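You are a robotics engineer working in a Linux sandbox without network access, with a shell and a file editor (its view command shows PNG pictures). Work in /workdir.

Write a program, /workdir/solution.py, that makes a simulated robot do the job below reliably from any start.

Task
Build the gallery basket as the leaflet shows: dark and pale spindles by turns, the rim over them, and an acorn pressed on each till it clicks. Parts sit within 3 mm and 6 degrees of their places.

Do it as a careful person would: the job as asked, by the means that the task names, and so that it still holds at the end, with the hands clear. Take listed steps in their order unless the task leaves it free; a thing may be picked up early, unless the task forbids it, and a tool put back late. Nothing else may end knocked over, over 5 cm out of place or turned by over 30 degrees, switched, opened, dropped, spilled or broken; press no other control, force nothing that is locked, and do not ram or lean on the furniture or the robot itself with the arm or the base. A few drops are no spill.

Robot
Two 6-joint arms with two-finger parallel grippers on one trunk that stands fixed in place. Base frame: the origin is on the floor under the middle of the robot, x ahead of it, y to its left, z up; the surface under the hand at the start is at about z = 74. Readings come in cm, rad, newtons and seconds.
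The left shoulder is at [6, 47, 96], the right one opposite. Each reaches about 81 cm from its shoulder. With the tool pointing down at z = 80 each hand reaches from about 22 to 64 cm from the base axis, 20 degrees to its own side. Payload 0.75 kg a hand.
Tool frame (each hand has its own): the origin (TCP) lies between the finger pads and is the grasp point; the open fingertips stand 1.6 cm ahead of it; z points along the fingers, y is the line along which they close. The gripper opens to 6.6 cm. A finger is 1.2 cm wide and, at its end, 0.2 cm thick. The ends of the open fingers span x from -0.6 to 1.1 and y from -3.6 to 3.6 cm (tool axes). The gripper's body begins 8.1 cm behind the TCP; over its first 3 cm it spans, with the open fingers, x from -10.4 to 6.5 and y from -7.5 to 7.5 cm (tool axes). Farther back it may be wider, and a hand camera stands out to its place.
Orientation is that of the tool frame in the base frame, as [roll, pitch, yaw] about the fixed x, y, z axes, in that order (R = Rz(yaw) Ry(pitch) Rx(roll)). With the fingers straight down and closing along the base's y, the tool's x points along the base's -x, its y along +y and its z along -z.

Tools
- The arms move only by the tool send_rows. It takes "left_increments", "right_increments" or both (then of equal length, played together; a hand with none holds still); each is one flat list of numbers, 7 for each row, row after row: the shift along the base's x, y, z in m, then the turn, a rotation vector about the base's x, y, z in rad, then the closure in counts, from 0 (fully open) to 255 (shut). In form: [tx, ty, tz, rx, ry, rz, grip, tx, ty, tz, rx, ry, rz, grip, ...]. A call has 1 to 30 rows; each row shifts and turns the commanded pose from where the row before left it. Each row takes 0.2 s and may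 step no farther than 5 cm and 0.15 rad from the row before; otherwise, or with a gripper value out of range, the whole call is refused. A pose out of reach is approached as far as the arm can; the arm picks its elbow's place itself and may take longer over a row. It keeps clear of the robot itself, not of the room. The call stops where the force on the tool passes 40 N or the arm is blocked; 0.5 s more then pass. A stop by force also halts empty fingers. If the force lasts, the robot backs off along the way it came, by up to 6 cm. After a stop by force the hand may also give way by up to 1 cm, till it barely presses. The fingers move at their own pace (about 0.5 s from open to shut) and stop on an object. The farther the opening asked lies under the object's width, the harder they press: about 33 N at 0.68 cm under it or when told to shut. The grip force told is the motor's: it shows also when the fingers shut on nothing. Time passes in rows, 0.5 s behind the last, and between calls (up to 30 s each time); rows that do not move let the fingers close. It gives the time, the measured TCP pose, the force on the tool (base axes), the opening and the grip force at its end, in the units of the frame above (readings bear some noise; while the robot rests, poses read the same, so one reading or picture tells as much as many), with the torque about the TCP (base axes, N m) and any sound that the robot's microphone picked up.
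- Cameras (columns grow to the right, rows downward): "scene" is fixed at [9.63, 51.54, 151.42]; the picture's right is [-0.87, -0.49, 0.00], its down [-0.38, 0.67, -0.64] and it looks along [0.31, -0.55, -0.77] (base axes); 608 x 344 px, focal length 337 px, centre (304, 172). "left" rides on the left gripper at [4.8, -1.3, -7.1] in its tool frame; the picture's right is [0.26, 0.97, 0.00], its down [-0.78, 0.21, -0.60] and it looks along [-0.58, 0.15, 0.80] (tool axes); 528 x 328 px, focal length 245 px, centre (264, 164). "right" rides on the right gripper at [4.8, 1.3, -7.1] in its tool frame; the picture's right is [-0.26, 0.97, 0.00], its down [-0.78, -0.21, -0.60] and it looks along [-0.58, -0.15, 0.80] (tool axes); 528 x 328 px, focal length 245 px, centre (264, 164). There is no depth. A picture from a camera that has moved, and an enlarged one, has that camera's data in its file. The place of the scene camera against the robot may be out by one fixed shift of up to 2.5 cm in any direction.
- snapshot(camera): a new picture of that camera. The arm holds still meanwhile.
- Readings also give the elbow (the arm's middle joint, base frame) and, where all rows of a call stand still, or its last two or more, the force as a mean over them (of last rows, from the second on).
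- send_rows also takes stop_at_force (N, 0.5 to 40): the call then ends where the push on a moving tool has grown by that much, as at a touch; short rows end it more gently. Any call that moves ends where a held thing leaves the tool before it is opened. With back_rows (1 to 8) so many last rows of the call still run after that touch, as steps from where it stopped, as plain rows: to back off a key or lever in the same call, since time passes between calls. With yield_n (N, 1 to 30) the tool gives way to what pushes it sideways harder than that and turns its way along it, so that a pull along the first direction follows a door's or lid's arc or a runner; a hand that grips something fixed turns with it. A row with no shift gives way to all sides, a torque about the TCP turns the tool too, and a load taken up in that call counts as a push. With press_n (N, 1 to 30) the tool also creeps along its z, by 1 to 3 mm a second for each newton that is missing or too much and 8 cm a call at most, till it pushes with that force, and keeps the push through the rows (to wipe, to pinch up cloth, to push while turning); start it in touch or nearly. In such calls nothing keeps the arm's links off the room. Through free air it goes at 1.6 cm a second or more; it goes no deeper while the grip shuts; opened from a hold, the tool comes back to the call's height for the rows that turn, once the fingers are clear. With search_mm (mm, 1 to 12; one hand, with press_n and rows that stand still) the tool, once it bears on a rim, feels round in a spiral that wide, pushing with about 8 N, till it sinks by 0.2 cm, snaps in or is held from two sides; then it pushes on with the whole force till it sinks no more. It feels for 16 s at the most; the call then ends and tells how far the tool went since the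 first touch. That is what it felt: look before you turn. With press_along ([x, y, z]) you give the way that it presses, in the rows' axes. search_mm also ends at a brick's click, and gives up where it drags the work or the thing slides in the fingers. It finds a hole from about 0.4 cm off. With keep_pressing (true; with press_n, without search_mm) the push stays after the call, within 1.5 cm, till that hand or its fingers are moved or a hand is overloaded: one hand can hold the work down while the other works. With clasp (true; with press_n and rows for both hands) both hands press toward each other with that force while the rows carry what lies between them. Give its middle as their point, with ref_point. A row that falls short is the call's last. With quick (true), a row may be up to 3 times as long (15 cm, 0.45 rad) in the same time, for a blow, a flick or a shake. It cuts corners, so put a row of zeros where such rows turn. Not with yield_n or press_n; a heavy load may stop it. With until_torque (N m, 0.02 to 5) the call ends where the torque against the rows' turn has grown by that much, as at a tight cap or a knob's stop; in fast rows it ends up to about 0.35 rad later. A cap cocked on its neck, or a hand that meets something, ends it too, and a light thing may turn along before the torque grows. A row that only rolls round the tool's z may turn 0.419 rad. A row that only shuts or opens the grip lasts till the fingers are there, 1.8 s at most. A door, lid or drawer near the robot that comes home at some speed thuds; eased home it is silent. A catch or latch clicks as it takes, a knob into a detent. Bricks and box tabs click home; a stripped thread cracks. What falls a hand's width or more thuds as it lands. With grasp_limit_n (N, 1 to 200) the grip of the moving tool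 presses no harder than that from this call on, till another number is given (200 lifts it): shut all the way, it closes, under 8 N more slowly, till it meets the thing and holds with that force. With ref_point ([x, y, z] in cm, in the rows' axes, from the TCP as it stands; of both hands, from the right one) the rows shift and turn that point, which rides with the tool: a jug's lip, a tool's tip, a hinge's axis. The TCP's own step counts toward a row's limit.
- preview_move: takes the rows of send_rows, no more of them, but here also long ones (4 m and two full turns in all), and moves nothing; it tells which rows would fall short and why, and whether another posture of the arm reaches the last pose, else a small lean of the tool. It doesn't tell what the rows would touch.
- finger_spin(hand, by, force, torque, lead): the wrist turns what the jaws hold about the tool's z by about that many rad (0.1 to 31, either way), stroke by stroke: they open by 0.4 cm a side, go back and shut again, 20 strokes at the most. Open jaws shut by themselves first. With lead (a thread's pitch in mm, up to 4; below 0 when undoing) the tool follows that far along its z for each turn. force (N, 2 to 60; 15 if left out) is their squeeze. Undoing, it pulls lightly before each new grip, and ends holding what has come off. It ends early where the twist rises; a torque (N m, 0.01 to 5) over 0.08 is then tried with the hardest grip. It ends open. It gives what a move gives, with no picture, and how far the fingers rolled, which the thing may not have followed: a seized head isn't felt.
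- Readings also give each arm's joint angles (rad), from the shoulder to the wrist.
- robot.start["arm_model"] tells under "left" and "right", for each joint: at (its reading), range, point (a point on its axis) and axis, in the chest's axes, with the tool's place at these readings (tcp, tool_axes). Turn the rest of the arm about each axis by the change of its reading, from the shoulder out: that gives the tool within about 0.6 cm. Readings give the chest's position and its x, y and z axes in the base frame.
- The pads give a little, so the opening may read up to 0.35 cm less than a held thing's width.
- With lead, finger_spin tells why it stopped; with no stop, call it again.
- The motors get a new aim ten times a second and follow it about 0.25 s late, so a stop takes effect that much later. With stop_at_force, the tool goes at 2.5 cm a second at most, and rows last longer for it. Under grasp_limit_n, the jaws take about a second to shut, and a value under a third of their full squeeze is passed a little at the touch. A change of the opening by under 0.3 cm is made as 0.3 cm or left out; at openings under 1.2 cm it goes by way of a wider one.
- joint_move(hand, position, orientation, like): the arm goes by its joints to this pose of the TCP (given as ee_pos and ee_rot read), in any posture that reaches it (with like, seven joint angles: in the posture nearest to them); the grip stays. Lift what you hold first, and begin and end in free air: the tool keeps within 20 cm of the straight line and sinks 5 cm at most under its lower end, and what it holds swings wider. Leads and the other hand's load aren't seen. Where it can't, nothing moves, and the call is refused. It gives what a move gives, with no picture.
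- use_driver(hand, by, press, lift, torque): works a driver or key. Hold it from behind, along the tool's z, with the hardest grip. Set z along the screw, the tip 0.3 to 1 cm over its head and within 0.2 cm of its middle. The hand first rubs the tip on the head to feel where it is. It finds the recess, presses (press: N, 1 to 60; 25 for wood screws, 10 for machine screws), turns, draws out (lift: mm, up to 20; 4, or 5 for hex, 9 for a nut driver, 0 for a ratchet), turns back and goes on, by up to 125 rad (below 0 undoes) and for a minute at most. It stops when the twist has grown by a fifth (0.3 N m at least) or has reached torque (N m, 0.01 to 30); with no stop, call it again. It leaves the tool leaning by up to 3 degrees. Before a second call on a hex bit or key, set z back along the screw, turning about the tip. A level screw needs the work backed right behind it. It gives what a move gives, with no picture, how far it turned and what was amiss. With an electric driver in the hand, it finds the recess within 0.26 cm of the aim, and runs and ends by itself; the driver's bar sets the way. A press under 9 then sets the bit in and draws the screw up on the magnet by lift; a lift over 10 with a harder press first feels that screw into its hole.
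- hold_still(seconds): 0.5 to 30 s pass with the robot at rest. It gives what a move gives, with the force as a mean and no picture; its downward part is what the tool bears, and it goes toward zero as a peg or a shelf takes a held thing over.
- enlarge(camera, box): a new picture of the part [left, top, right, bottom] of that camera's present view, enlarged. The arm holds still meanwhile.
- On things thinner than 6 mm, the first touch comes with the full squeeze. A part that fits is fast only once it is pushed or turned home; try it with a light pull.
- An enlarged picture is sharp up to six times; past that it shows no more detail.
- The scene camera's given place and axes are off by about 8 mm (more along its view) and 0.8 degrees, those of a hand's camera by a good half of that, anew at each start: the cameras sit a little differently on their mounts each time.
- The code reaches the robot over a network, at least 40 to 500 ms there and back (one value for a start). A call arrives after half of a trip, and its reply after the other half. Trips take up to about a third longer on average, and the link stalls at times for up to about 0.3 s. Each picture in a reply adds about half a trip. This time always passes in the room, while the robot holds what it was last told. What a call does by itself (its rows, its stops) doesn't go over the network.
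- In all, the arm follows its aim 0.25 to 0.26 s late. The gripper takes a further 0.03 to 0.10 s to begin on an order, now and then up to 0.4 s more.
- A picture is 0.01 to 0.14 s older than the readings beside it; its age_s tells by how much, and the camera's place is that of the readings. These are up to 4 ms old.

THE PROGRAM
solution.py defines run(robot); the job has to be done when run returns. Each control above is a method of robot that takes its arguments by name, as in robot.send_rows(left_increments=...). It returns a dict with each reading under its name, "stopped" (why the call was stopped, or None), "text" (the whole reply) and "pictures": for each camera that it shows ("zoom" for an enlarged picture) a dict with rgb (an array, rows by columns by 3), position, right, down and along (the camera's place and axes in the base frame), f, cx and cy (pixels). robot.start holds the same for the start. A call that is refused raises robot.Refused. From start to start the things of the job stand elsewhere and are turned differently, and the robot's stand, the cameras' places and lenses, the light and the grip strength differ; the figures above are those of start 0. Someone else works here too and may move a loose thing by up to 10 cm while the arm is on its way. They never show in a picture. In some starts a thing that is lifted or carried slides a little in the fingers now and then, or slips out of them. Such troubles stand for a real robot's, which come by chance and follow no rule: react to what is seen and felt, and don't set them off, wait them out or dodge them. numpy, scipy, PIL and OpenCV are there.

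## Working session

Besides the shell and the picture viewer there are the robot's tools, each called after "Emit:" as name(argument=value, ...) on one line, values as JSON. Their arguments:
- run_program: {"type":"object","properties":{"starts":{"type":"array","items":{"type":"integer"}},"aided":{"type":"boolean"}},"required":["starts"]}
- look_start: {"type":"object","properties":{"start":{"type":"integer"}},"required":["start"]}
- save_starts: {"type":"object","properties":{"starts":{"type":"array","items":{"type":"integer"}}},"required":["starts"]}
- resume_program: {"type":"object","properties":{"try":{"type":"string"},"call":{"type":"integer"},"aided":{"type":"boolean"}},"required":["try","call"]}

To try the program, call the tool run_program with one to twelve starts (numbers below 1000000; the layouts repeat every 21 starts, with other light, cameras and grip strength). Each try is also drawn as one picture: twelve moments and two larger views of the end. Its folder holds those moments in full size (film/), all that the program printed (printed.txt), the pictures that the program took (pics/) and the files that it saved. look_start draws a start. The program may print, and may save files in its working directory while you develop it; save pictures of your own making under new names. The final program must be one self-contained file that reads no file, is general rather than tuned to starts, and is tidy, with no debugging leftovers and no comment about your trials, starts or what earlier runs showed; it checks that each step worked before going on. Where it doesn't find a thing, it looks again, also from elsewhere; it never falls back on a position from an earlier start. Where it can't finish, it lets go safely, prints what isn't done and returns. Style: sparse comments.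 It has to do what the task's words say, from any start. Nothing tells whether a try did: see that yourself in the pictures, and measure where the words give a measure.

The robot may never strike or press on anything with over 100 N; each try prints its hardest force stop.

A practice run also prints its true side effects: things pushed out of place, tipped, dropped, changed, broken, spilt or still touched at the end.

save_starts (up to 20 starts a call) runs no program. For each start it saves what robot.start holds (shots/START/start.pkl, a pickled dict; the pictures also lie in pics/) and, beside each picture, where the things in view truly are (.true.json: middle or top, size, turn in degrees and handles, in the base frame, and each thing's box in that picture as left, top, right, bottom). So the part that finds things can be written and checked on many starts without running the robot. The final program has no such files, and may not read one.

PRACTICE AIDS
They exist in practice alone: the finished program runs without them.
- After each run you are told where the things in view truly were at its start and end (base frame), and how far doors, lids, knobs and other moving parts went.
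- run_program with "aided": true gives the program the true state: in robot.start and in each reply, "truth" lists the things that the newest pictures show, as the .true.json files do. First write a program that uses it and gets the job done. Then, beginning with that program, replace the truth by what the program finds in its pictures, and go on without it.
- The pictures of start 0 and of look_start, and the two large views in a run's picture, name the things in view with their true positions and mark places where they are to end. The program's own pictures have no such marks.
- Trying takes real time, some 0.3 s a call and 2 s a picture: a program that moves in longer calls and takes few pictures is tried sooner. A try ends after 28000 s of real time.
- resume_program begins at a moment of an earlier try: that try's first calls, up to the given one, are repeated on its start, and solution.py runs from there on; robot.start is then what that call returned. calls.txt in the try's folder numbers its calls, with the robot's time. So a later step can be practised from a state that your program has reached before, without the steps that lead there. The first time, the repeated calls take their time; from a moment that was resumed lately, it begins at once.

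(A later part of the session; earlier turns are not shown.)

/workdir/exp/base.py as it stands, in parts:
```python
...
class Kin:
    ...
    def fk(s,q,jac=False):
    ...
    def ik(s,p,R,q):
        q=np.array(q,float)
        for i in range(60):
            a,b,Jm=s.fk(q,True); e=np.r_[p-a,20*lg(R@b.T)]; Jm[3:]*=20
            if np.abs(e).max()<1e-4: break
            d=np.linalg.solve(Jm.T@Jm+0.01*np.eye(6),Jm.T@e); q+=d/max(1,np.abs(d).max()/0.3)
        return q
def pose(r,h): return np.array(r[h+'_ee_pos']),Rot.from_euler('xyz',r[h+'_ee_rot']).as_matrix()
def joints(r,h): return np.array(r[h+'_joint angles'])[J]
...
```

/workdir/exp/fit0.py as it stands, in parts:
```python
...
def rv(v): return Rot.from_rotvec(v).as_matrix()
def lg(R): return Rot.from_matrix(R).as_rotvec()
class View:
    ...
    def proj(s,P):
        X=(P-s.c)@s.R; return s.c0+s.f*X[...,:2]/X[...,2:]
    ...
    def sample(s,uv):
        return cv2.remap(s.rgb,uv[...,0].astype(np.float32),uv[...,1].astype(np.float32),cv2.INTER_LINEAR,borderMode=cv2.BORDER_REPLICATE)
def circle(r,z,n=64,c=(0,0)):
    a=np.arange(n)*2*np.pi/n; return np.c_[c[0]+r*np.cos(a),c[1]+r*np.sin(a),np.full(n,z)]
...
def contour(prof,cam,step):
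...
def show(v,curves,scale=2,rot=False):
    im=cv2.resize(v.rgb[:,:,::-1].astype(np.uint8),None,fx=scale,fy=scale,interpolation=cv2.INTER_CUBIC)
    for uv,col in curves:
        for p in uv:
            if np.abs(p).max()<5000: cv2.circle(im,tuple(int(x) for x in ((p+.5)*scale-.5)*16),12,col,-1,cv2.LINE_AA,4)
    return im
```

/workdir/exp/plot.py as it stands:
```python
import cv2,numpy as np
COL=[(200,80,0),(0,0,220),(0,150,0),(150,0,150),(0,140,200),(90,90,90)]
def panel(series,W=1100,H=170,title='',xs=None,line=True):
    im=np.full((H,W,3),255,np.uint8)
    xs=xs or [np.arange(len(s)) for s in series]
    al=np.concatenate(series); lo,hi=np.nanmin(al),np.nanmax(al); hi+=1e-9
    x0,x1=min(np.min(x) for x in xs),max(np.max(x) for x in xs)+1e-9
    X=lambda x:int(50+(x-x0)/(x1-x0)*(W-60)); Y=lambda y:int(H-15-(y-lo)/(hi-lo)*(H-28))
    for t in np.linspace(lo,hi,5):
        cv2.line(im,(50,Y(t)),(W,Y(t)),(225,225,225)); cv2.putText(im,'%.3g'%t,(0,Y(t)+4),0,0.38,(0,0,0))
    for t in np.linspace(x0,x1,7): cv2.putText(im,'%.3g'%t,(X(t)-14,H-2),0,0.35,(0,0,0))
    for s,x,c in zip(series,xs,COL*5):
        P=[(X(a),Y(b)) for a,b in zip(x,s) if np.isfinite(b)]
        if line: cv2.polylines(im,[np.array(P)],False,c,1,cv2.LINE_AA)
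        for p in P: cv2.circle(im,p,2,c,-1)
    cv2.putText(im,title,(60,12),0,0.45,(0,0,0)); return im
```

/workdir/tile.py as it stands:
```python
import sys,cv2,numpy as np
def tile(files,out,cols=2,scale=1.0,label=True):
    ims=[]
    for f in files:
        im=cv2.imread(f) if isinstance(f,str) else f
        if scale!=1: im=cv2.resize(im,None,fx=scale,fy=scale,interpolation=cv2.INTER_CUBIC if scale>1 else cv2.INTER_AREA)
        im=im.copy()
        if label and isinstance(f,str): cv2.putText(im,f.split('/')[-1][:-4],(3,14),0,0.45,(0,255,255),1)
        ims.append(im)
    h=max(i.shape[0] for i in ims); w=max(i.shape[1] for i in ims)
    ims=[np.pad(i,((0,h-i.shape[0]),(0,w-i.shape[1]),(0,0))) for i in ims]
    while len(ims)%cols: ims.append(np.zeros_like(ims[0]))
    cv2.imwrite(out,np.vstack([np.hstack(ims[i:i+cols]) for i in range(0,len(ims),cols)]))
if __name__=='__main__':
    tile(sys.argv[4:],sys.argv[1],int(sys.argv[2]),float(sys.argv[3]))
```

View /workdir/tmp/a.png

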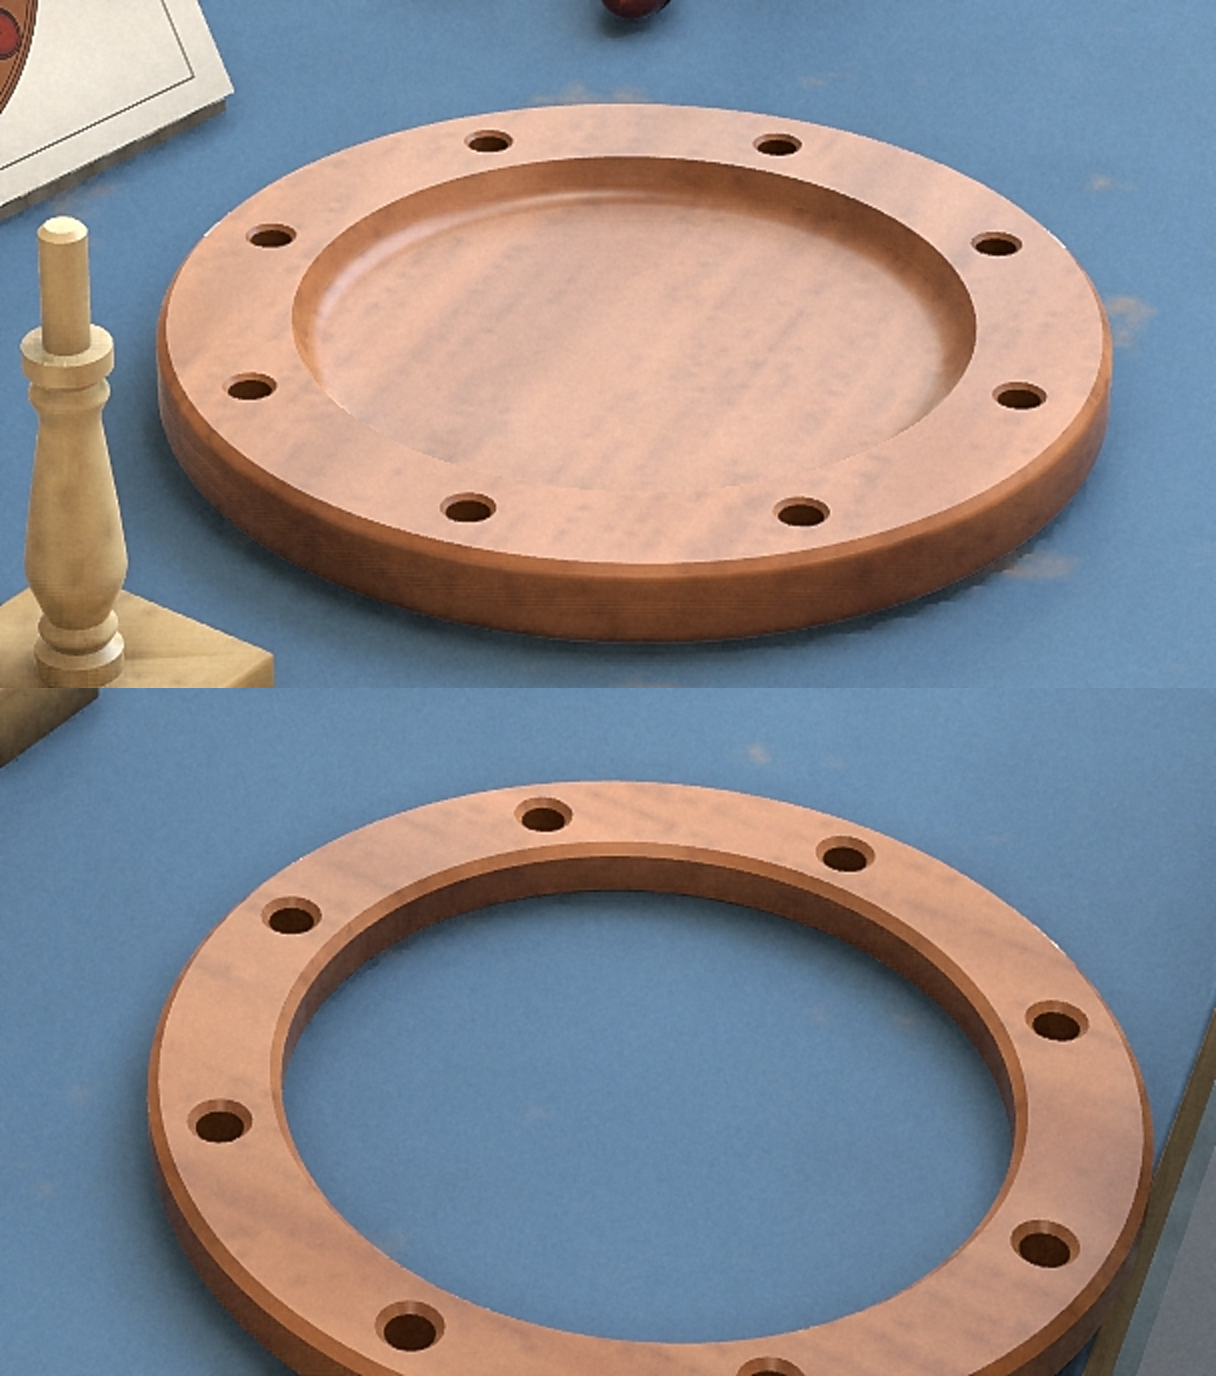

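```bash
cd /workdir; cat > exp/a3.py <<'E'
import sys; sys.path.insert(0,'exp')
from fit0 import *
np.set_printoptions(precision=3,suppress=True,linewidth=200)
log=pickle.load(open('runs/008_start5/log.pkl','rb'))
P=[e for e in log if 'pic' in e and e['tag']!='picctx']
def search(v,uv,n,L):
    s=np.arange(-L,L+.01,.5); t=np.c_[-n[:,1],n[:,0]]
    I=sum(v.sample(uv[:,None]+n[:,None]*s[None,:,None]+t[:,None]*k) for k in(-1,0,1))/3
    g=np.linalg.norm(I[:,2:]-I[:,:-2],axis=2); i=np.clip(g.argmax(1),1,g.shape[1]-2); r=np.arange(len(i))
    a,b,c=g[r,i-1],g[r,i],g[r,i+1]; o=s[i+1]+.5*np.clip(.5*(a-c)/(a-2*b+c-1e-6),-1,1)
    H,W=v.rgb.shape[:2]
    return o,(b>5)&(uv[:,0]>3)&(uv[:,1]>3)&(uv[:,0]<W-4)&(uv[:,1]<H-4)
def holes(Rh,r,z,n=24):
    return [circle(r,z,n,(Rh*np.cos(a),Rh*np.sin(a))) for a in np.pi/8+np.arange(8)*np.pi/4]
def run(v,curves,x0,t0,yaw,Ls):
    def pts(x):
        R=rv(x[:3])@rv([0,0,yaw]); t=t0+x[3:6]; U=[];N=[]
        for C,sel in curves(x[6:]):
            uv=v.proj(C@R.T+t); T=np.roll(uv,1,0)-np.roll(uv,-1,0); n=np.c_[T[:,1],-T[:,0]]; n/=np.linalg.norm(n,axis=1)[:,None]
            U.append(uv[sel(C)]);N.append(n[sel(C)])
        return np.vstack(U),np.vstack(N)
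    x=np.array(x0,float)
    for L in Ls:
        uv,n=pts(x); o,ok=search(v,uv,n,L); e=uv+n*o[:,None]
        r=least_squares(lambda y:np.r_[((pts(y)[0]-e)*n).sum(1)[ok],(y-x0)[6:]*2],x,loss='cauchy',f_scale=L/6); x=r.x
    print(x,np.median(abs(r.fun)))
    return x,pts(x)[0]
ims=[]
def cdir(v,t,yaw): d=rv([0,0,-yaw])@(v.c-t); return d[:2]/np.linalg.norm(d[:2])
def pnp(v,px,Rh,z,t0,yaw):
    C=np.array([h.mean(0) for h in holes(Rh,.1,z)])
    R0=rv([0,0,yaw]); uv=v.proj(C@R0.T+t0); px=np.array(px)/2.
    idx=[np.linalg.norm(uv-uv.mean(0)-(p-px.mean(0)),axis=1).argmin() for p in px]
    return least_squares(lambda x:(v.proj(C[idx]@(rv(x[:3])@R0).T+t0+x[3:])-px).ravel(),np.zeros(6)).x
v=View(P[3]['pic']); t0=np.array([43.1,17.3,74]); yaw=np.radians(-89); cd=cdir(v,t0,yaw)
a=np.arange(128)*2*np.pi/128; dirs=np.c_[np.cos(a),np.sin(a)]@cd; a=np.arange(24)*2*np.pi/24; d24=np.c_[np.cos(a),np.sin(a)]@cd
al=lambda C:slice(None)
def cur(p):
    c,Rh,r1,r0,dz,rr,cb=p
    return [(circle(9.2-c,1.8,128),al),(circle(rr,1.8,128),lambda C:dirs<0.3),(circle(9.2,cb,128),lambda C:dirs>0.2),(circle(9.2,1.8-c,128),lambda C:abs(dirs)<0.2)]+[(h,al) for h in holes(Rh,r1,1.8)]+[(h,lambda C:d24<0.2) for h in holes(Rh,r0,1.8-dz)]
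x=pnp(v,[(490,141),(779,144),(997,243),(1021,395),(803,511),(469,507),(251,386),(271,235)],7.75,1.8,t0,yaw);print(x)
x,uv=run(v,cur,np.r_[x,.2,7.75,.5,.4,.1,6.4,0.1],t0,yaw,(5,4,3,2,2)); ims.append(show(v,[(uv,(0,255,0))]))
v=View(P[4]['pic']); t0=np.array([28.8,38.9,74]); yaw=np.radians(170); cd=cdir(v,t0,yaw)
a=np.arange(128)*2*np.pi/128; dirs=np.c_[np.cos(a),np.sin(a)]@cd; a=np.arange(24)*2*np.pi/24; d24=np.c_[np.cos(a),np.sin(a)]@cd
def cur(p):
    c,Rh,r1,r0,dz,ri,cb=p
    return [(circle(8.95-c,1.2,128),al),(circle(ri+c,1.2,128),al),(circle(ri,1.2-c,128),lambda C:dirs<0.),(circle(ri,cb,128),lambda C:dirs<-0.2),(circle(8.95,1.2-c,128),lambda C:dirs>-0.2)]+[(h,al) for h in holes(Rh,r1,1.2)]+[(h,lambda C:d24<0.2) for h in holes(Rh,r0,1.2-dz)]
x=pnp(v,[(543,815-688),(845,854-688),(1056,1020-688),(1045,1244-688),(410,1325-688),(220,1120-688),(291,916-688)],7.75,1.2,t0,yaw);print(x)
x,uv=run(v,cur,np.r_[x,.2,7.75,.58,.42,.15,6.6,0.1],t0,yaw,(5,4,3,2,2)); ims.append(show(v,[(uv,(0,255,0))]))
cv2.imwrite('tmp/a.png',np.vstack(ims))
E
python3 exp/a3.py
```

```text
[ -0.377  -0.174   0.014   8.37  -20.242 -11.866]
[ -0.38   -0.17    0.006   7.152 -17.309 -10.273   0.364   7.486   0.523   0.525   0.001   6.329   1.552] 0.6262859367577295
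[ 0.092 -0.026  0.083  0.631 -0.323  1.374]
[ 0.073 -0.024  0.081  0.942 -1.373  0.454  0.029  7.911  0.714  0.646  0.181  6.808 -0.01 ] 0.5593774293811964
```

View /workdir/tmp/a.png

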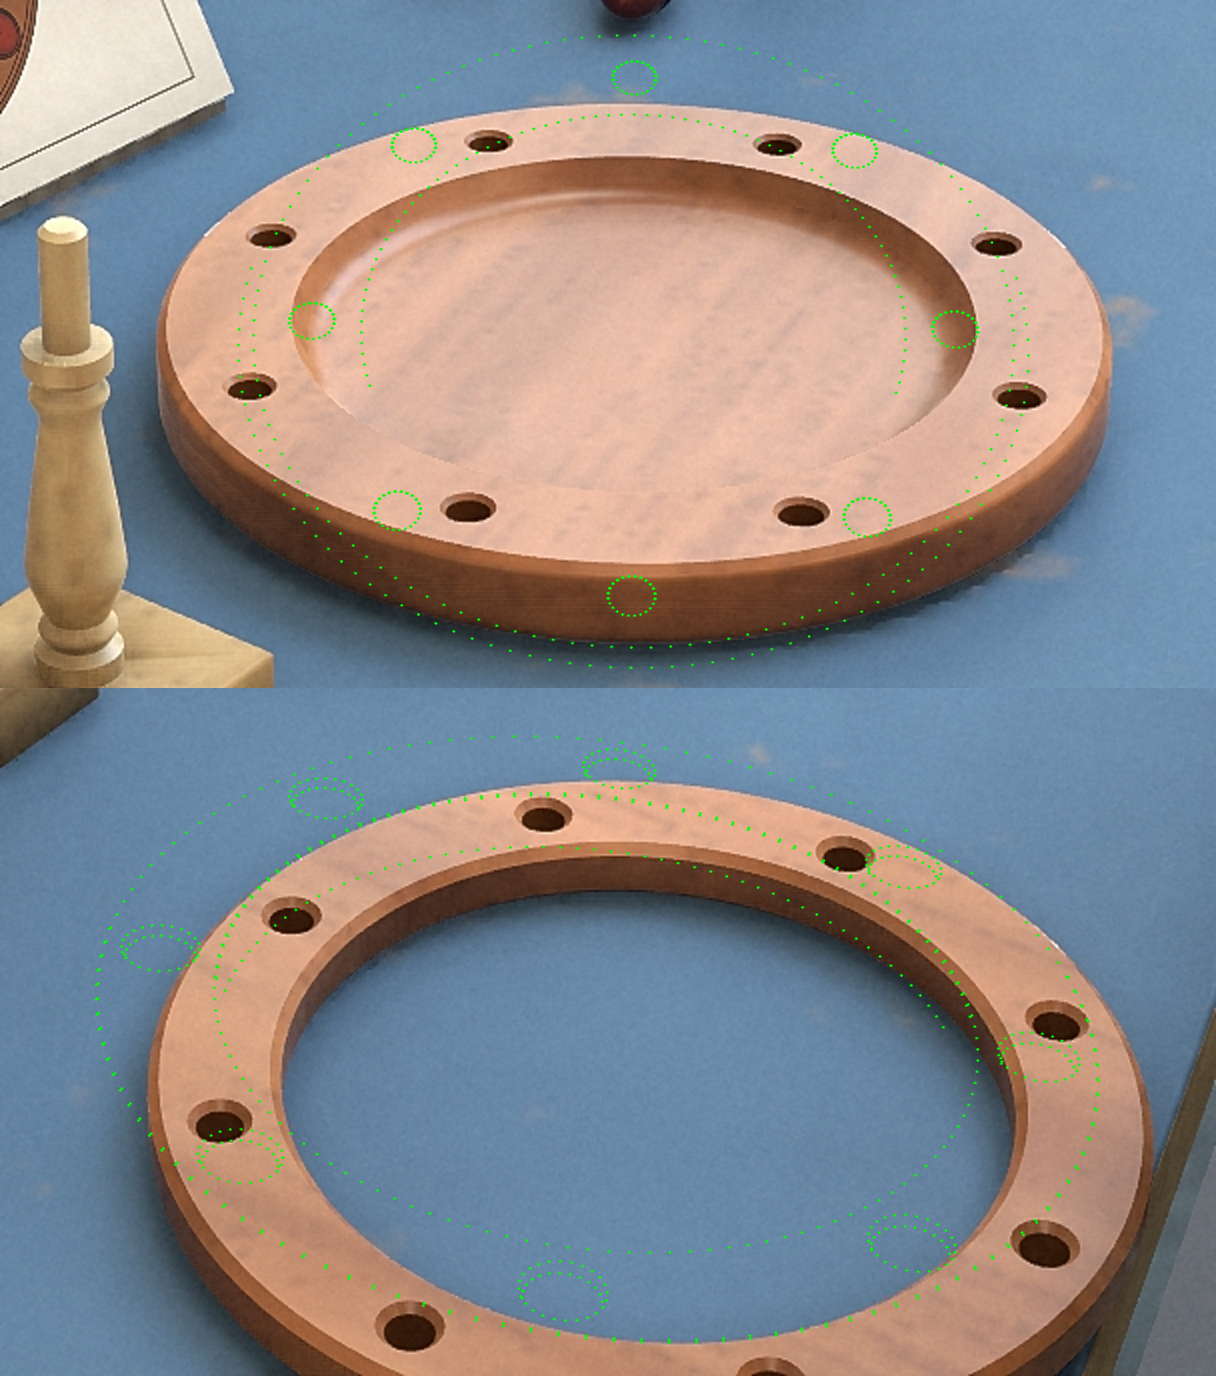

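```bash
cd /workdir; sed -i 's/np.pi\/8+np.arange(8)/np.arange(8)/' exp/a3.py; python3 exp/a3.py
```

```text
[ 0.002 -0.001  0.008 -0.029 -0.935 -0.553]
[ 0.002 -0.002  0.008  0.966 -3.119 -1.88  -0.005  7.976  0.513  0.515  0.     6.739 -0.229] 0.0704174958887209
[ 0.003 -0.002  0.006 -0.18  -1.318 -0.606]
[ 0.002 -0.002  0.006 -0.166 -1.321 -0.591  0.201  7.754  0.571  0.423  0.153  6.552  0.203] 0.06404698267708207
```

View /workdir/tmp/a.png

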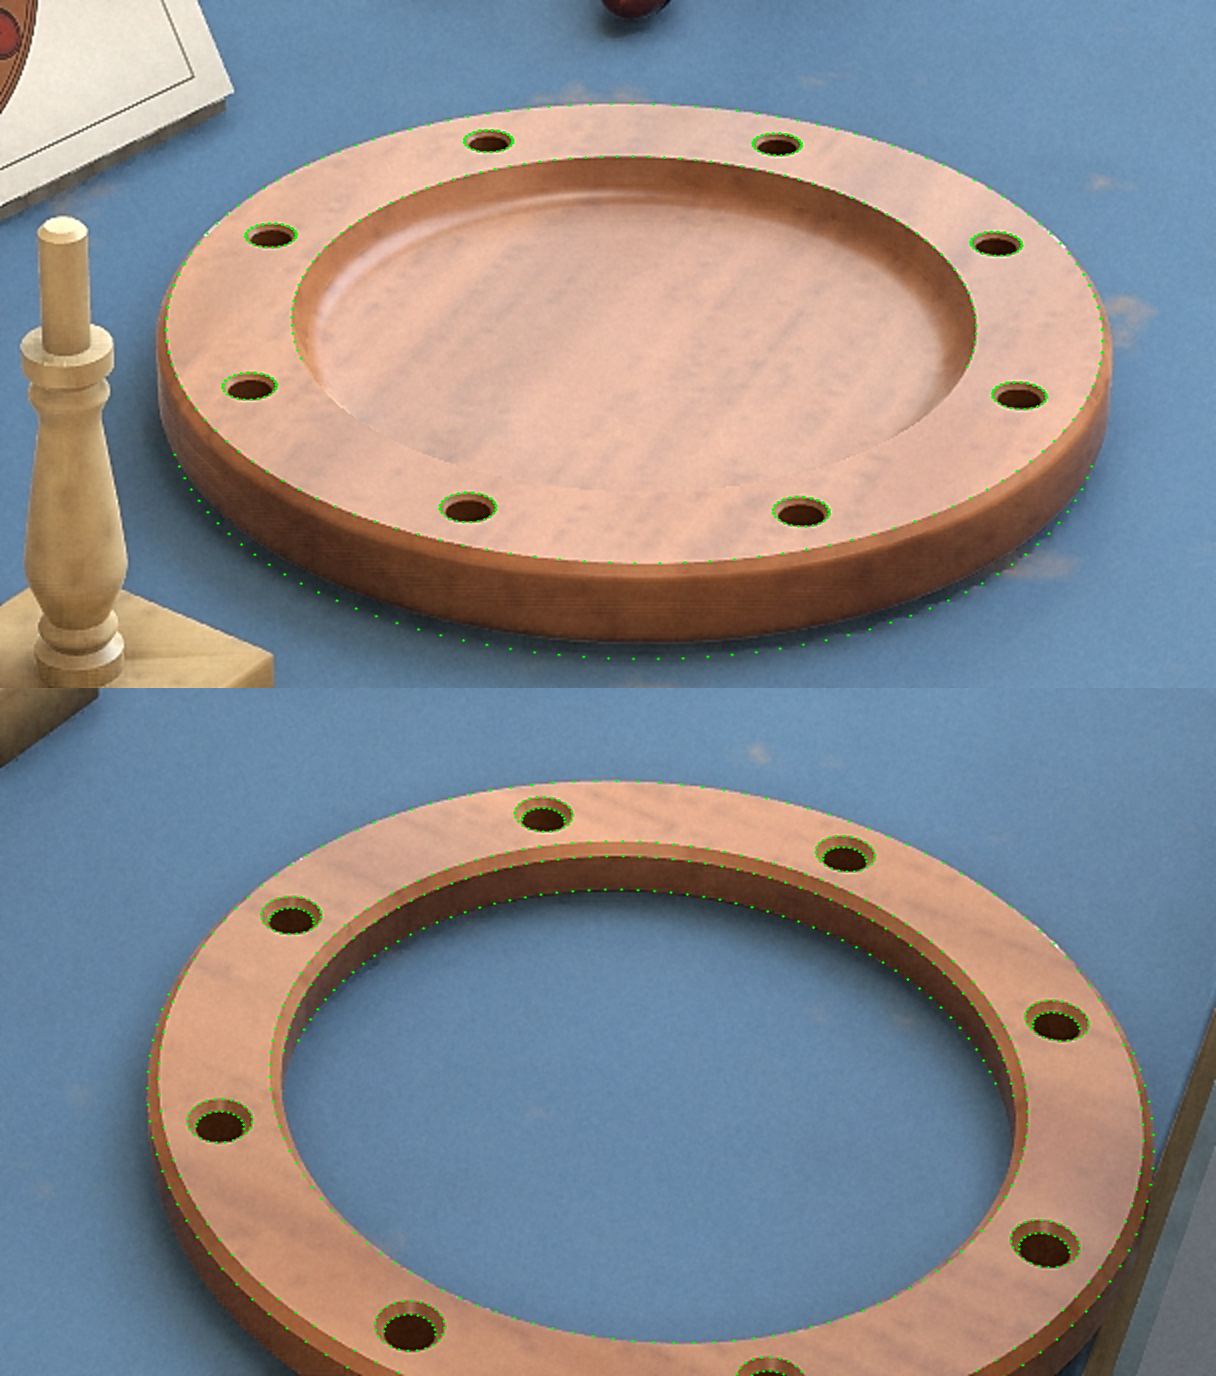

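```bash
cd /workdir; cat > exp/a2.py <<'E'
import sys; sys.path.insert(0,'exp')
from fit0 import *
from base import Kin,pose,joints
np.set_printoptions(precision=2,suppress=True,linewidth=200)
DISH=[(0,0),(8.95,0),(9.2,.25),(9.2,1.55),(8.95,1.8),(0,1.8)]
def search(v,uv,n,L,feat):
    s=np.arange(-L,L+.01,.5); t=np.c_[-n[:,1],n[:,0]]
    I=sum(v.sample(uv[:,None]+n[:,None]*s[None,:,None]+t[:,None]*k) for k in(-.7,0,.7))/3
    F=feat(I); g=F[:,:-2]-F[:,2:]; i=np.clip(g.argmax(1),1,g.shape[1]-2); r=np.arange(len(i))
    a,b,c=g[r,i-1],g[r,i],g[r,i+1]; o=s[i+1]+.5*np.clip(.5*(a-c)/(a-2*b+c-1e-6),-1,1)
    H,W=v.rgb.shape[:2]
    out=I[r,np.minimum(i+7,len(s)-1)]
    return o,(b>6)&(uv[:,0]>3)&(uv[:,1]>3)&(uv[:,0]<W-4)&(uv[:,1]<H-4),out
def imn(v,P,N):
    n=N@v.R; n=n[:,:2]; return n/np.linalg.norm(n,axis=1)[:,None]
def fit(v,t0,yaw):
    x=np.zeros(6); R0=rv([0,0,yaw])
    for it,L in enumerate((30,20,12,8,5,4,3,3,2,2)):
        R=rv(x[:3])@R0; t=t0+x[3:]; cam=(v.c-t)@R
        P,N,_=contour(DISH,cam,.35); uv=v.proj(P@R.T+t); n=imn(v,P,N@R.T)
        o,ok,out=search(v,uv,n,max(L,4),lambda I:I[...,0]-I[...,2]); ok&=(out[:,2]>out[:,0]*1.15)
        P,n,e=P[ok],n[ok],(uv+n*o[:,None])[ok]
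        if it==3:
            g=v.rgb[...,0]; ys=np.radians(np.arange(-22,23,.5))
            sc=[v.sample(v.proj(circle(7.75,1.7,8)@(R@rv([0,0,y])).T+t)[None])[...,0].mean() for y in ys]
            x[:3]=lg(rv(x[:3])@rv([0,0,ys[np.argmin(sc)]])); continue
        if it>3:
            a=np.arange(16)*np.pi/8; d=np.c_[np.cos(a),np.sin(a),0*a]
            for c in circle(7.75,1.7,8):
                Q=c+.39*d; u=v.proj(Q@R.T+t); T=np.roll(u,1,0)-np.roll(u,-1,0); m=np.c_[T[:,1],-T[:,0]]; m/=np.linalg.norm(m,axis=1)[:,None]; m*=np.sign((m*(u-u.mean(0))).sum())
                o,ok,_=search(v,u,m,min(L,3),lambda I:-I[...,0])
                P=np.r_[P,Q[ok]];n=np.r_[n,m[ok]];e=np.r_[e,(u+m*o[:,None])[ok]]
        x0=x.copy()
        r=least_squares(lambda y:np.r_[((v.proj(P@(rv(y[:3])@R0).T+t0+y[3:])-e)*n).sum(1),(y-x0)[:3]*[L*2,L*2,10]],x,loss='cauchy',f_scale=L/6); x=r.x
    return rv(x[:3]),x[3:],np.median(abs(r.fun)),len(P)
for run,s in (('007_start5',5),('007_start26',5)):
    log=pickle.load(open(f'runs/{run}/log.pkl','rb')); out=[]
    t0=np.array([43.1,17.3,74])
    for e in log:
        if 'pic' not in e: continue
        v=View(e['pic']); dR,dt,res,n=fit(v,t0,np.radians(-89))
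        Rc=dR.T@v.R; c=t0+dR.T@(v.c-t0-dt)
        p,R=pose(e['r'],e['h']); pt=t0+dR.T@(p-t0-dt)
        q=joints(e['r'],e['h'])
        print(e['h'][0],e['tag'][3:],'q',q,'rot',np.degrees(lg(dR.T)),'tcp',pt-p,'%.2f'%res,n)
        out.append(dict(h=e['h'],q=q,p=p,R=R,Rc0=v.R,c0=v.c,Rc=Rc,c=c,tag=e['tag']))
    pickle.dump(out,open(f'tmp/cal_{run}.pkl','wb'))
E
python3 exp/a2.py
```

```text
l cal q [0.69 0.27 1.62 0.01 1.26 0.02] rot [ 0.71 -1.61 -1.47] tcp [-0.11  0.39 -0.07] 0.15 282
l cal q [0.69 0.41 1.61 0.01 1.13 0.01] rot [ 0.76 -1.59 -1.66] tcp [-0.17  0.33 -0.1 ] 0.19 233
l cal q [0.7  0.07 2.1  0.   0.69 0.02] rot [ 0.71 -1.83 -1.94] tcp [-0.33  0.22 -0.18] 0.23 289
l cal q [ 0.73 -0.21  2.45 -0.04  0.41  0.09] rot [ 0.6  -1.94 -2.15] tcp [-0.4   0.13 -0.23] 0.19 299
l cal q [0.69 0.72 0.96 0.02 1.76 0.02] rot [ 0.61 -1.57 -0.93] tcp [-0.15  0.44 -0.04] 0.16 263
l cal q [ 0.63  0.37  1.57  0.02  1.24 -0.75] rot [ 0.95 -1.74 -1.55] tcp [ 0.31  0.41 -0.07] 0.17 261
l cal q [ 0.58  0.43  1.44  0.02  1.3  -1.6 ] rot [ 1.13 -1.91 -1.35] tcp [ 0.67  0.03 -0.11] 0.16 268
l cal q [ 0.6   0.57  1.2   0.    1.4  -2.47] rot [ -7.06 -56.32 -69.52] tcp [-11.42   6.23  -7.34] 0.52 121
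l cal q [ 0.61  0.03  2.2   0.08  0.37 -3.03] rot [ 1.08 -1.74 -1.89] tcp [ 0.17 -1.15  0.42] 0.18 247
l cal q [ 0.58  0.43  1.43  0.01  1.3  -1.6 ] rot [ 1.15 -1.89 -1.35] tcp [ 0.66  0.02 -0.12] 0.17 269
l cal q [0.69 0.35 1.6  0.01 1.21 0.01] rot [ 0.81 -1.59 -1.45] tcp [-0.15  0.35 -0.05] 0.15 263
l cal q [ 0.76  0.38  1.51 -0.01  1.24  0.89] rot [ 0.19 -1.59 -1.5 ] tcp [-0.5   0.07 -0.05] 0.15 265
l cal q [ 0.77  0.5   1.32 -0.02  1.33  1.69] rot [ 0.07 -1.91 -1.39] tcp [-0.63 -0.46 -0.09] 0.17 270
l cal q [ 1.05  0.27  1.9  -0.49  0.9   1.47] rot [ 0.04 -1.71 -2.02] tcp [-0.81 -0.52 -0.17] 0.18 299
l cal q [ 0.33  0.19  1.98  0.5   0.88 -1.46] rot [ 1.49 -1.63 -1.8 ] tcp [ 0.17  0.54 -0.51] 0.21 286
l cal q [0.72 0.13 1.56 0.01 1.44 0.04] rot [ 0.62 -1.68 -1.09] tcp [-0.05  0.47 -0.03] 0.17 298
l cal q [0.71 0.28 1.59 0.01 1.26 0.03] rot [ 0.72 -1.51 -1.47] tcp [-0.06  0.38 -0.06] 0.15 277
l hyst q [0.7  0.28 1.6  0.01 1.26 0.02] rot [ 0.6  -1.49 -1.48] tcp [-0.05  0.41 -0.09] 0.15 278
l hyst q [0.7  0.29 1.6  0.01 1.26 0.02] rot [ 0.7  -1.56 -1.46] tcp [-0.07  0.38 -0.07] 0.14 278
l hyst q [0.7  0.31 1.6  0.01 1.26 0.02] rot [ 0.71 -1.68 -1.46] tcp [-0.11  0.37 -0.06] 0.14 292
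l hyst q [0.7  0.27 1.61 0.01 1.26 0.02] rot [ 0.76 -1.55 -1.36] tcp [-0.09  0.37 -0.07] 0.15 280
l hyst q [0.7  0.27 1.61 0.01 1.26 0.02] rot [ 0.86 -1.49 -1.5 ] tcp [-0.06  0.33 -0.02] 0.15 284
l hyst q [0.7  0.3  1.62 0.01 1.25 0.02] rot [ 0.73 -1.52 -1.58] tcp [-0.09  0.37 -0.04] 0.15 295
r cal q [1.06 0.78 0.75 0.02 1.31 0.01] rot [-1.36 -0.27  2.76] tcp [ 0.92  0.61 -0.91] 0.14 302
r cal q [1.07 0.54 1.39 0.02 0.76 0.01] rot [-1.37 -0.71  2.66] tcp [ 0.98  0.53 -0.81] 0.12 302
r cal q [ 1.07  0.53  1.54  0.03  0.51 -0.01] rot [-1.5  -0.98  2.25] tcp [ 0.9   0.59 -0.71] 0.14 292
r cal q [ 1.13  0.67  1.   -0.02  1.07  0.69] rot [-1.71 -0.64  2.52] tcp [ 1.39  0.1  -0.93] 0.16 302
r cal q [ 0.99  0.67  1.07  0.05  1.05 -0.67] rot [-1.12 -0.19  2.79] tcp [ 0.25  0.83 -0.92] 0.15 300
r cal q [ 0.87  0.74  0.89  0.28  1.23 -0.74] rot [-0.49 -0.31  2.92] tcp [ 0.24  0.94 -0.76] 0.14 300
r cal q [ 1.25  0.84  0.72 -0.25  1.28  0.74] rot [-2.09 -0.5   2.39] tcp [ 1.45  0.04 -0.84] 0.14 302
l cal q [0.7  0.27 1.62 0.01 1.26 0.03] rot [ 0.97 -1.5  -2.02] tcp [ 0.64 -1.17 -0.7 ] 0.14 252
l cal q [0.69 0.4  1.62 0.01 1.13 0.01] rot [ 0.88 -1.5  -2.33] tcp [ 0.58 -1.17 -0.73] 0.13 203
l cal q [0.7  0.06 2.11 0.01 0.7  0.02] rot [ 1.11 -1.5  -2.49] tcp [ 0.6  -1.46 -0.33] 0.17 263
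l cal q [ 0.72 -0.21  2.45 -0.02  0.42  0.06] rot [  0.15  -2.33 -47.5 ] tcp [ 8.97  5.06 -0.09] 0.17 301
l cal q [0.69 0.72 0.95 0.01 1.76 0.02] rot [ 0.09 -1.67 -1.71] tcp [ 0.28 -0.76 -1.  ] 0.13 215
l cal q [ 0.62  0.36  1.58  0.02  1.24 -0.76] rot [ 1.17 -1.65 -2.09] tcp [-0.03 -1.22 -0.73] 0.15 248
l cal q [ 0.58  0.43  1.43  0.01  1.31 -1.6 ] rot [ 1.05 -1.97 -2.06] tcp [-0.67 -0.8  -0.76] 0.15 239
l cal q [ 0.6   0.57  1.2   0.    1.41 -2.46] rot [ 0.97 -1.93 -1.94] tcp [-0.79 -0.08 -0.74] 0.14 244
l cal q [ 0.62  0.02  2.2   0.07  0.38 -3.01] rot [ 1.06 -1.74 -2.59] tcp [-0.25 -0.3  -0.9 ] 0.12 216
l cal q [ 0.58  0.43  1.43  0.01  1.31 -1.61] rot [ 0.89 -1.79 -2.12] tcp [-0.6  -0.74 -0.79] 0.17 236
l cal q [0.69 0.35 1.6  0.01 1.22 0.01] rot [ 0.83 -1.43 -2.26] tcp [ 0.61 -1.12 -0.71] 0.12 236
l cal q [ 0.76  0.38  1.52 -0.01  1.24  0.88] rot [ 0.48 -1.47 -2.12] tcp [ 1.   -0.6  -0.68] 0.12 217
l cal q [ 0.77  0.51  1.31 -0.02  1.33  1.7 ] rot [ 0.22 -1.61 -2.04] tcp [ 0.84  0.12 -0.63] 0.12 221
l cal q [ 1.05  0.27  1.9  -0.48  0.9   1.46] rot [ 0.21 -1.08 -2.71] tcp [ 1.01 -1.05 -0.07] 0.18 265
l cal q [ 0.32  0.19  1.97  0.49  0.89 -1.45] rot [ 1.72 -1.85 -2.27] tcp [-0.35 -1.24 -0.53] 0.21 260
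l cal q [0.72 0.14 1.54 0.01 1.46 0.04] rot [ 0.76 -1.54 -1.69] tcp [ 0.72 -1.03 -0.63] 0.14 293
l cal q [0.7  0.28 1.59 0.01 1.27 0.02] rot [ 0.78 -1.55 -2.05] tcp [ 0.63 -1.07 -0.68] 0.13 232
l hyst q [0.7  0.28 1.61 0.01 1.26 0.02] rot [ 0.83 -1.46 -2.11] tcp [ 0.65 -1.12 -0.66] 0.12 244
l hyst q [0.7  0.28 1.61 0.01 1.26 0.02] rot [ 0.89 -1.47 -2.04] tcp [ 0.66 -1.18 -0.69] 0.11 245
l hyst q [0.7  0.3  1.6  0.01 1.26 0.02] rot [ 0.83 -1.51 -2.13] tcp [ 0.62 -1.11 -0.71] 0.15 255
l hyst q [0.7  0.27 1.61 0.01 1.26 0.02] rot [ 0.78 -1.51 -2.02] tcp [ 0.65 -1.12 -0.67] 0.14 244
l hyst q [0.7  0.27 1.6  0.01 1.26 0.02] rot [ 0.87 -1.48 -2.02] tcp [ 0.64 -1.16 -0.67] 0.13 237
l hyst q [0.7  0.3  1.62 0.01 1.25 0.02] rot [ 0.86 -1.47 -2.12] tcp [ 0.61 -1.15 -0.72] 0.14 258
r cal q [1.07 0.79 0.74 0.02 1.32 0.02] rot [-1.79  0.5   2.85] tcp [ 0.07 -0.22 -0.6 ] 0.22 304
r cal q [1.07 0.55 1.38 0.01 0.76 0.01] rot [-1.89  0.1   2.66] tcp [ 0.12 -0.29 -0.63] 0.17 292
r cal q [ 1.07  0.54  1.54  0.02  0.5  -0.01] rot [-2.01 -0.1   2.57] tcp [ 0.17 -0.29 -0.69] 0.19 277
r cal q [ 1.13  0.68  0.99 -0.03  1.07  0.69] rot [-1.69  0.06  2.58] tcp [ 0.1  -0.12 -0.66] 0.17 299
r cal q [ 1.    0.67  1.08  0.05  1.05 -0.67] rot [-1.86  0.39  2.74] tcp [ 0.15 -0.35 -0.63] 0.15 302
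r cal q [ 0.87  0.75  0.87  0.29  1.24 -0.74] rot [-1.16  0.23  3.  ] tcp [ 0.06 -0.24 -0.57] 0.15 302
r cal q [ 1.25  0.82  0.74 -0.25  1.27  0.74] rot [-2.06  0.36  2.4 ] tcp [ 0.2  -0.2  -0.69] 0.17 299
```

```bash
cd /workdir; cat > exp/a4.py <<'E'
import sys; sys.path.insert(0,'exp')
from fit0 import *
from base import Kin,pose,joints
np.set_printoptions(precision=2,suppress=True,linewidth=200)
st=pickle.load(open('shots/5/start.pkl','rb'))
def grav(k,q):
    p,R,Jm=k.fk(q,True)
    # lever arms of hand, wrist, elbow
    Rr=np.eye(3);t=np.zeros(3);P=[];A=[]
    for i in range(6):
        A.append(Rr@k.ax[i]);P.append(Rr@k.pt[i]+t); r=rv(k.ax[i]*(q[i]-k.at[i])); t=Rr@(k.pt[i]-r@k.pt[i])+t; Rr=Rr@r
    M=[(1,0.8,P[1]*.3+P[2]*.7),(2,.55,(P[2]+P[4])/2),(4,.15,P[4]),(5,.6,p+R@[-1,0,-10])]
    return np.array([sum(m*9.81*A[j]@np.cross((c-P[j])/100,[0,0,-1]) for jj,m,c in M if jj>=j) for j in range(6)])
for run in ('007_start5','007_start26'):
  for h in ('left','right'):
    k=Kin(st,h); D=[d for d in pickle.load(open(f'tmp/cal_{run}.pkl','rb')) if d['h']==h and np.linalg.norm(lg(d['Rc']@d['Rc0'].T))<0.2]
    for d in D: d['qq']=k.ik(d['p'],d['R'],d['q']); d['J']=k.fk(d['qq'],True)[2]; d['g']=grav(k,d['qq'])
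    def res(x,mode):
        out=[]
        for d in D:
            dq=x[:6]+(x[12:18]*d['g'] if mode else 0)
            tw=d['J']@dq; R=rv(tw[3:])@d['R']; p=d['p']+tw[:3]
            cl=d['R'].T@(d['c0']-d['p'])+x[6:9]; Rl=rv(x[9:12])@d['R'].T@d['Rc0']
            Rc=R@Rl; c=p+R@cl
            t0=np.array([43.1,17.3,75.8])
            a=Rc@(d['Rc'].T@(t0-d['c']))+c-t0
            out.append(np.r_[a/0.03,lg(Rc@d['Rc'].T)/0.0015])
        return np.array(out)
    for mode in (0,1):
        sg=np.r_[[.03]*6,[.4]*3,[.008]*3,[.02]*6]
        r=least_squares(lambda x:np.r_[res(x,mode).ravel(),x/sg],np.zeros(18)); x=r.x; E=res(x,mode)
        print(run,h,mode,'dq',np.degrees(x[:6]),'cam',x[6:9],np.degrees(x[9:12]),'g',np.degrees(x[12:]),'rms mm',np.sqrt((E[:,:3]**2).mean(0))*.3,'deg',np.degrees(np.sqrt((E[:,3:]**2).mean(0))*.0015))
print([d['g'] for d in D[:3]])
E
python3 exp/a4.py
```

```text
007_start5 left 0 dq [ 0.98 -0.08  0.23 -1.83 -1.09 -0.07] cam [ 0.58  0.33 -0.  ] [ 0.11  0.15 -0.13] g [0. 0. 0. 0. 0. 0.] rms mm [0.32 0.36 0.33] deg [0.17 0.2  0.12]
007_start5 left 1 dq [ 0.98 -0.43  0.31 -1.83 -0.97 -0.08] cam [0.57 0.33 0.08] [ 0.11  0.12 -0.15] g [-0.    0.05 -0.05  0.88  0.4   0.12] rms mm [0.3  0.33 0.26] deg [0.18 0.2  0.08]
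007_start5 right 0 dq [-0.35  0.29  0.12  0.17  0.93 -3.04] cam [-1.06 -0.27  0.83] [ 0.07 -0.36 -0.23] g [0. 0. 0. 0. 0. 0.] rms mm [0.1  0.16 0.15] deg [0.08 0.04 0.07]
007_start5 right 1 dq [-0.35  0.49  0.45  0.17  0.96 -3.04] cam [-1.05 -0.27  0.76] [ 0.07 -0.31 -0.23] g [ 0.   -0.01 -0.12 -0.42 -0.41  0.1 ] rms mm [0.09 0.1  0.09] deg [0.08 0.04 0.07]
007_start26 left 0 dq [ 1.    0.08 -0.08 -1.75 -0.88 -0.88] cam [-0.89 -0.33  0.65] [ 0.01  0.25 -0.3 ] g [0. 0. 0. 0. 0. 0.] rms mm [0.28 0.39 0.24] deg [0.2  0.12 0.07]
007_start26 left 1 dq [ 1.   -0.17 -0.19 -1.74 -0.68 -0.73] cam [-0.9  -0.33  0.78] [ 0.01  0.21 -0.15] g [0.   0.03 0.   1.26 0.71 0.24] rms mm [0.26 0.39 0.22] deg [0.18 0.09 0.06]
007_start26 right 0 dq [-0.35  0.91 -0.59  0.2   1.03 -2.94] cam [-0.04  0.01 -0.11] [-0.41  0.36 -0.21] g [0. 0. 0. 0. 0. 0.] rms mm [0.31 0.4  0.19] deg [0.08 0.07 0.07]
007_start26 right 1 dq [-0.36  0.85 -1.01  0.17  0.82 -2.95] cam [ 0.02  0.03 -0.16] [-0.43  0.41 -0.2 ] g [-0.    0.03  0.05 -0.69  1.11  0.12] rms mm [0.15 0.25 0.11] deg [0.1  0.04 0.07]
[array([ 0.  ,  7.88,  3.24, -0.01,  0.23,  0.  ]), array([ 0.  ,  6.92,  3.14, -0.  ,  0.31,  0.  ]), array([ 0.  ,  6.74,  3.  , -0.  ,  0.36,  0.  ])]
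```

```bash
cd /workdir
cat > exp/a5.py <<'E'
import pickle,json,numpy as np,cv2
np.set_printoptions(precision=2,suppress=True,linewidth=200)
S={}
for s in range(20):
    d=pickle.load(open(f'shots/{s}/start.pkl','rb'))
    for c in ('scene','left','right'):
        im=d['pictures'][c]['rgb'].astype(float); L=np.log(im+4); a=L[...,0]-L[...,1]; b=L[...,1]-L[...,2]; l=L.mean(2)
        tb=(a+b<-0.45)&(l>3.8)
        if tb.sum()<2000: continue
        T=np.array([np.median(a[tb]),np.median(b[tb]),np.median(l[tb])]); S.setdefault('table',[]).append(np.r_[T,0,0,0])
        if c!='scene':
            m=np.zeros_like(tb); m[250:,:]=1; m&=(l<4.1)&(abs(a)<.3)
            x=np.array([np.median(a[m]),np.median(b[m]),np.median(l[m])]); S.setdefault('finger',[]).append(np.r_[x,x-T])
        for t in json.load(open(f'shots/{s}/pics/000_{c}.true.json'))['things']:
            x0,y0,x1,y1=t['box']; sl=np.s_[y0:y1,x0:x1]; m=((a+b)[sl]>0.35)
            m=cv2.erode(m.astype(np.uint8),np.ones((3,3)))>0 if m.size else m
            if m.sum()<12: continue
            if 'spindle' in t['name']:
                if c=='scene': continue
                m[:int(m.shape[0]*.45)]=0
                if m.sum()<8: continue
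            x=np.array([np.median(a[sl][m]),np.median(b[sl][m]),np.median(l[sl][m])]); S.setdefault(t['name'],[]).append(np.r_[x,x-T])
for k,v in S.items():
    v=np.array(v); print(k,len(v)); print('   lo',np.percentile(v,3,0),'med',np.median(v,0),'hi',np.percentile(v,97,0))
E
python3 exp/a5.py; python3 tile.py tmp/a.png 3 0.9 $(ls runs/008_start5/pics/*right.png | tail -6)
```

```text
Traceback (most recent call last):
  File "/workdir/exp/a5.py", line 15, in <module>
    x0,y0,x1,y1=t['box']; sl=np.s_[y0:y1,x0:x1]; m=((a+b)[sl]>0.35)
                ~^^^^^^^
KeyError: 'box'
```

View /workdir/tmp/a.png

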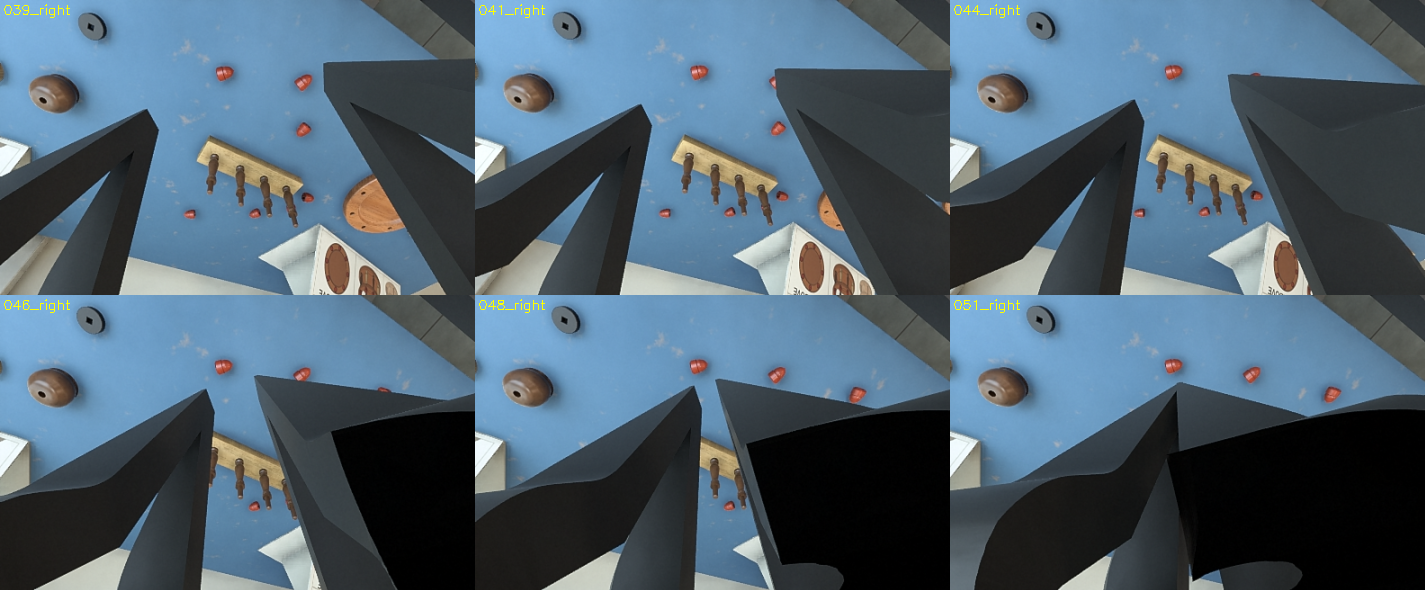

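```bash
cd /workdir; sed -i "s/            x0,y0,x1,y1=t\['box'\]/            if 'box' not in t: continue\n            x0,y0,x1,y1=t['box']/" exp/a5.py; python3 exp/a5.py
cat > exp/a6.py <<'E'
import sys; sys.path.insert(0,'exp')
from fit0 import *
from base import pose
CAL={('007_start5','left'):([0.58,0.33,0.04],[0.11,0.15,-0.13]),('007_start5','right'):([-1.06,-0.27,0.8],[0.07,-0.34,-0.23]),('007_start26','left'):([-0.89,-0.33,0.72],[0.01,0.23,-0.2]),('007_start26','right'):([-0.01,0.02,-0.13],[-0.42,0.38,-0.2])}
ims=[]
for (run,h),(dc,dr) in CAL.items():
    e=[e for e in pickle.load(open(f'runs/{run}/log.pkl','rb')) if 'pic' in e and e['h']==h][4]
    v=View(e['pic']); p,R=pose(e['r'],h)
    v.c=R.T@(v.c-p)+dc; v.R=rv(np.radians(dr))@R.T@v.R
    row=[]
    for sy in (-1,1):
        X,Z=np.meshgrid(np.linspace(3.5,-3.5,280),np.linspace(2.5,-4.5,280))
        P=np.stack([X,np.full_like(X,sy*3.3),Z],-1)
        im=np.clip(v.sample(v.proj(P))[:,:,::-1]**0.7*6,0,255).astype(np.uint8).copy()
        for k in range(-3,4):
            cv2.line(im,(140-40*k,0),(140-40*k,280),(0,255,0) if k==0 else (0,140,0)); cv2.line(im,(0,100-40*k),(280,100-40*k),(0,255,0) if k==0 else (0,140,0))
        row.append(im)
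    ims.append(np.vstack(row))
cv2.imwrite('tmp/a.png',np.hstack(ims))
E
python3 exp/a6.py
```

```text
table 56
   lo [-0.36 -0.24  4.59  0.    0.    0.  ] med [-0.31 -0.2   4.78  0.    0.    0.  ] hi [-0.27 -0.18  4.97  0.    0.    0.  ]
basket dish 51
   lo [ 0.3   0.28  4.59  0.62  0.48 -0.08] med [0.38 0.39 4.82 0.7  0.6  0.02] hi [0.43 0.45 4.99 0.74 0.64 0.26]
basket rim 39
   lo [ 0.29  0.27  4.6   0.65  0.52 -0.13] med [ 0.39  0.39  4.73  0.7   0.59 -0.01] hi [0.45 0.45 4.94 0.74 0.64 0.08]
finger 37
   lo [-0.1  -0.02  3.42  0.24  0.2  -1.43] med [ 0.    0.04  3.68  0.31  0.24 -1.2 ] hi [ 0.08  0.11  3.91  0.36  0.28 -0.84]
maple spindle 44
   lo [0.11 0.29 4.6  0.4  0.48 0.07] med [0.14 0.31 5.   0.43 0.5  0.28] hi [0.18 0.36 5.22 0.48 0.57 0.37]
walnut spindle 53
   lo [ 0.26  0.22  3.71  0.56  0.42 -0.96] med [ 0.33  0.28  4.02  0.63  0.47 -0.82] hi [ 0.39  0.33  4.35  0.67  0.53 -0.48]
acorn finial 152
   lo [ 0.58  0.1   4.19  0.9   0.31 -0.56] med [ 0.71  0.19  4.49  1.01  0.39 -0.32] hi [ 0.82  0.28  4.83  1.11  0.47 -0.04]
drilled spindle block 1
   lo [0.14 0.34 4.97 0.47 0.58 0.12] med [0.14 0.34 4.97 0.47 0.58 0.12] hi [0.14 0.34 4.97 0.47 0.58 0.12]
```

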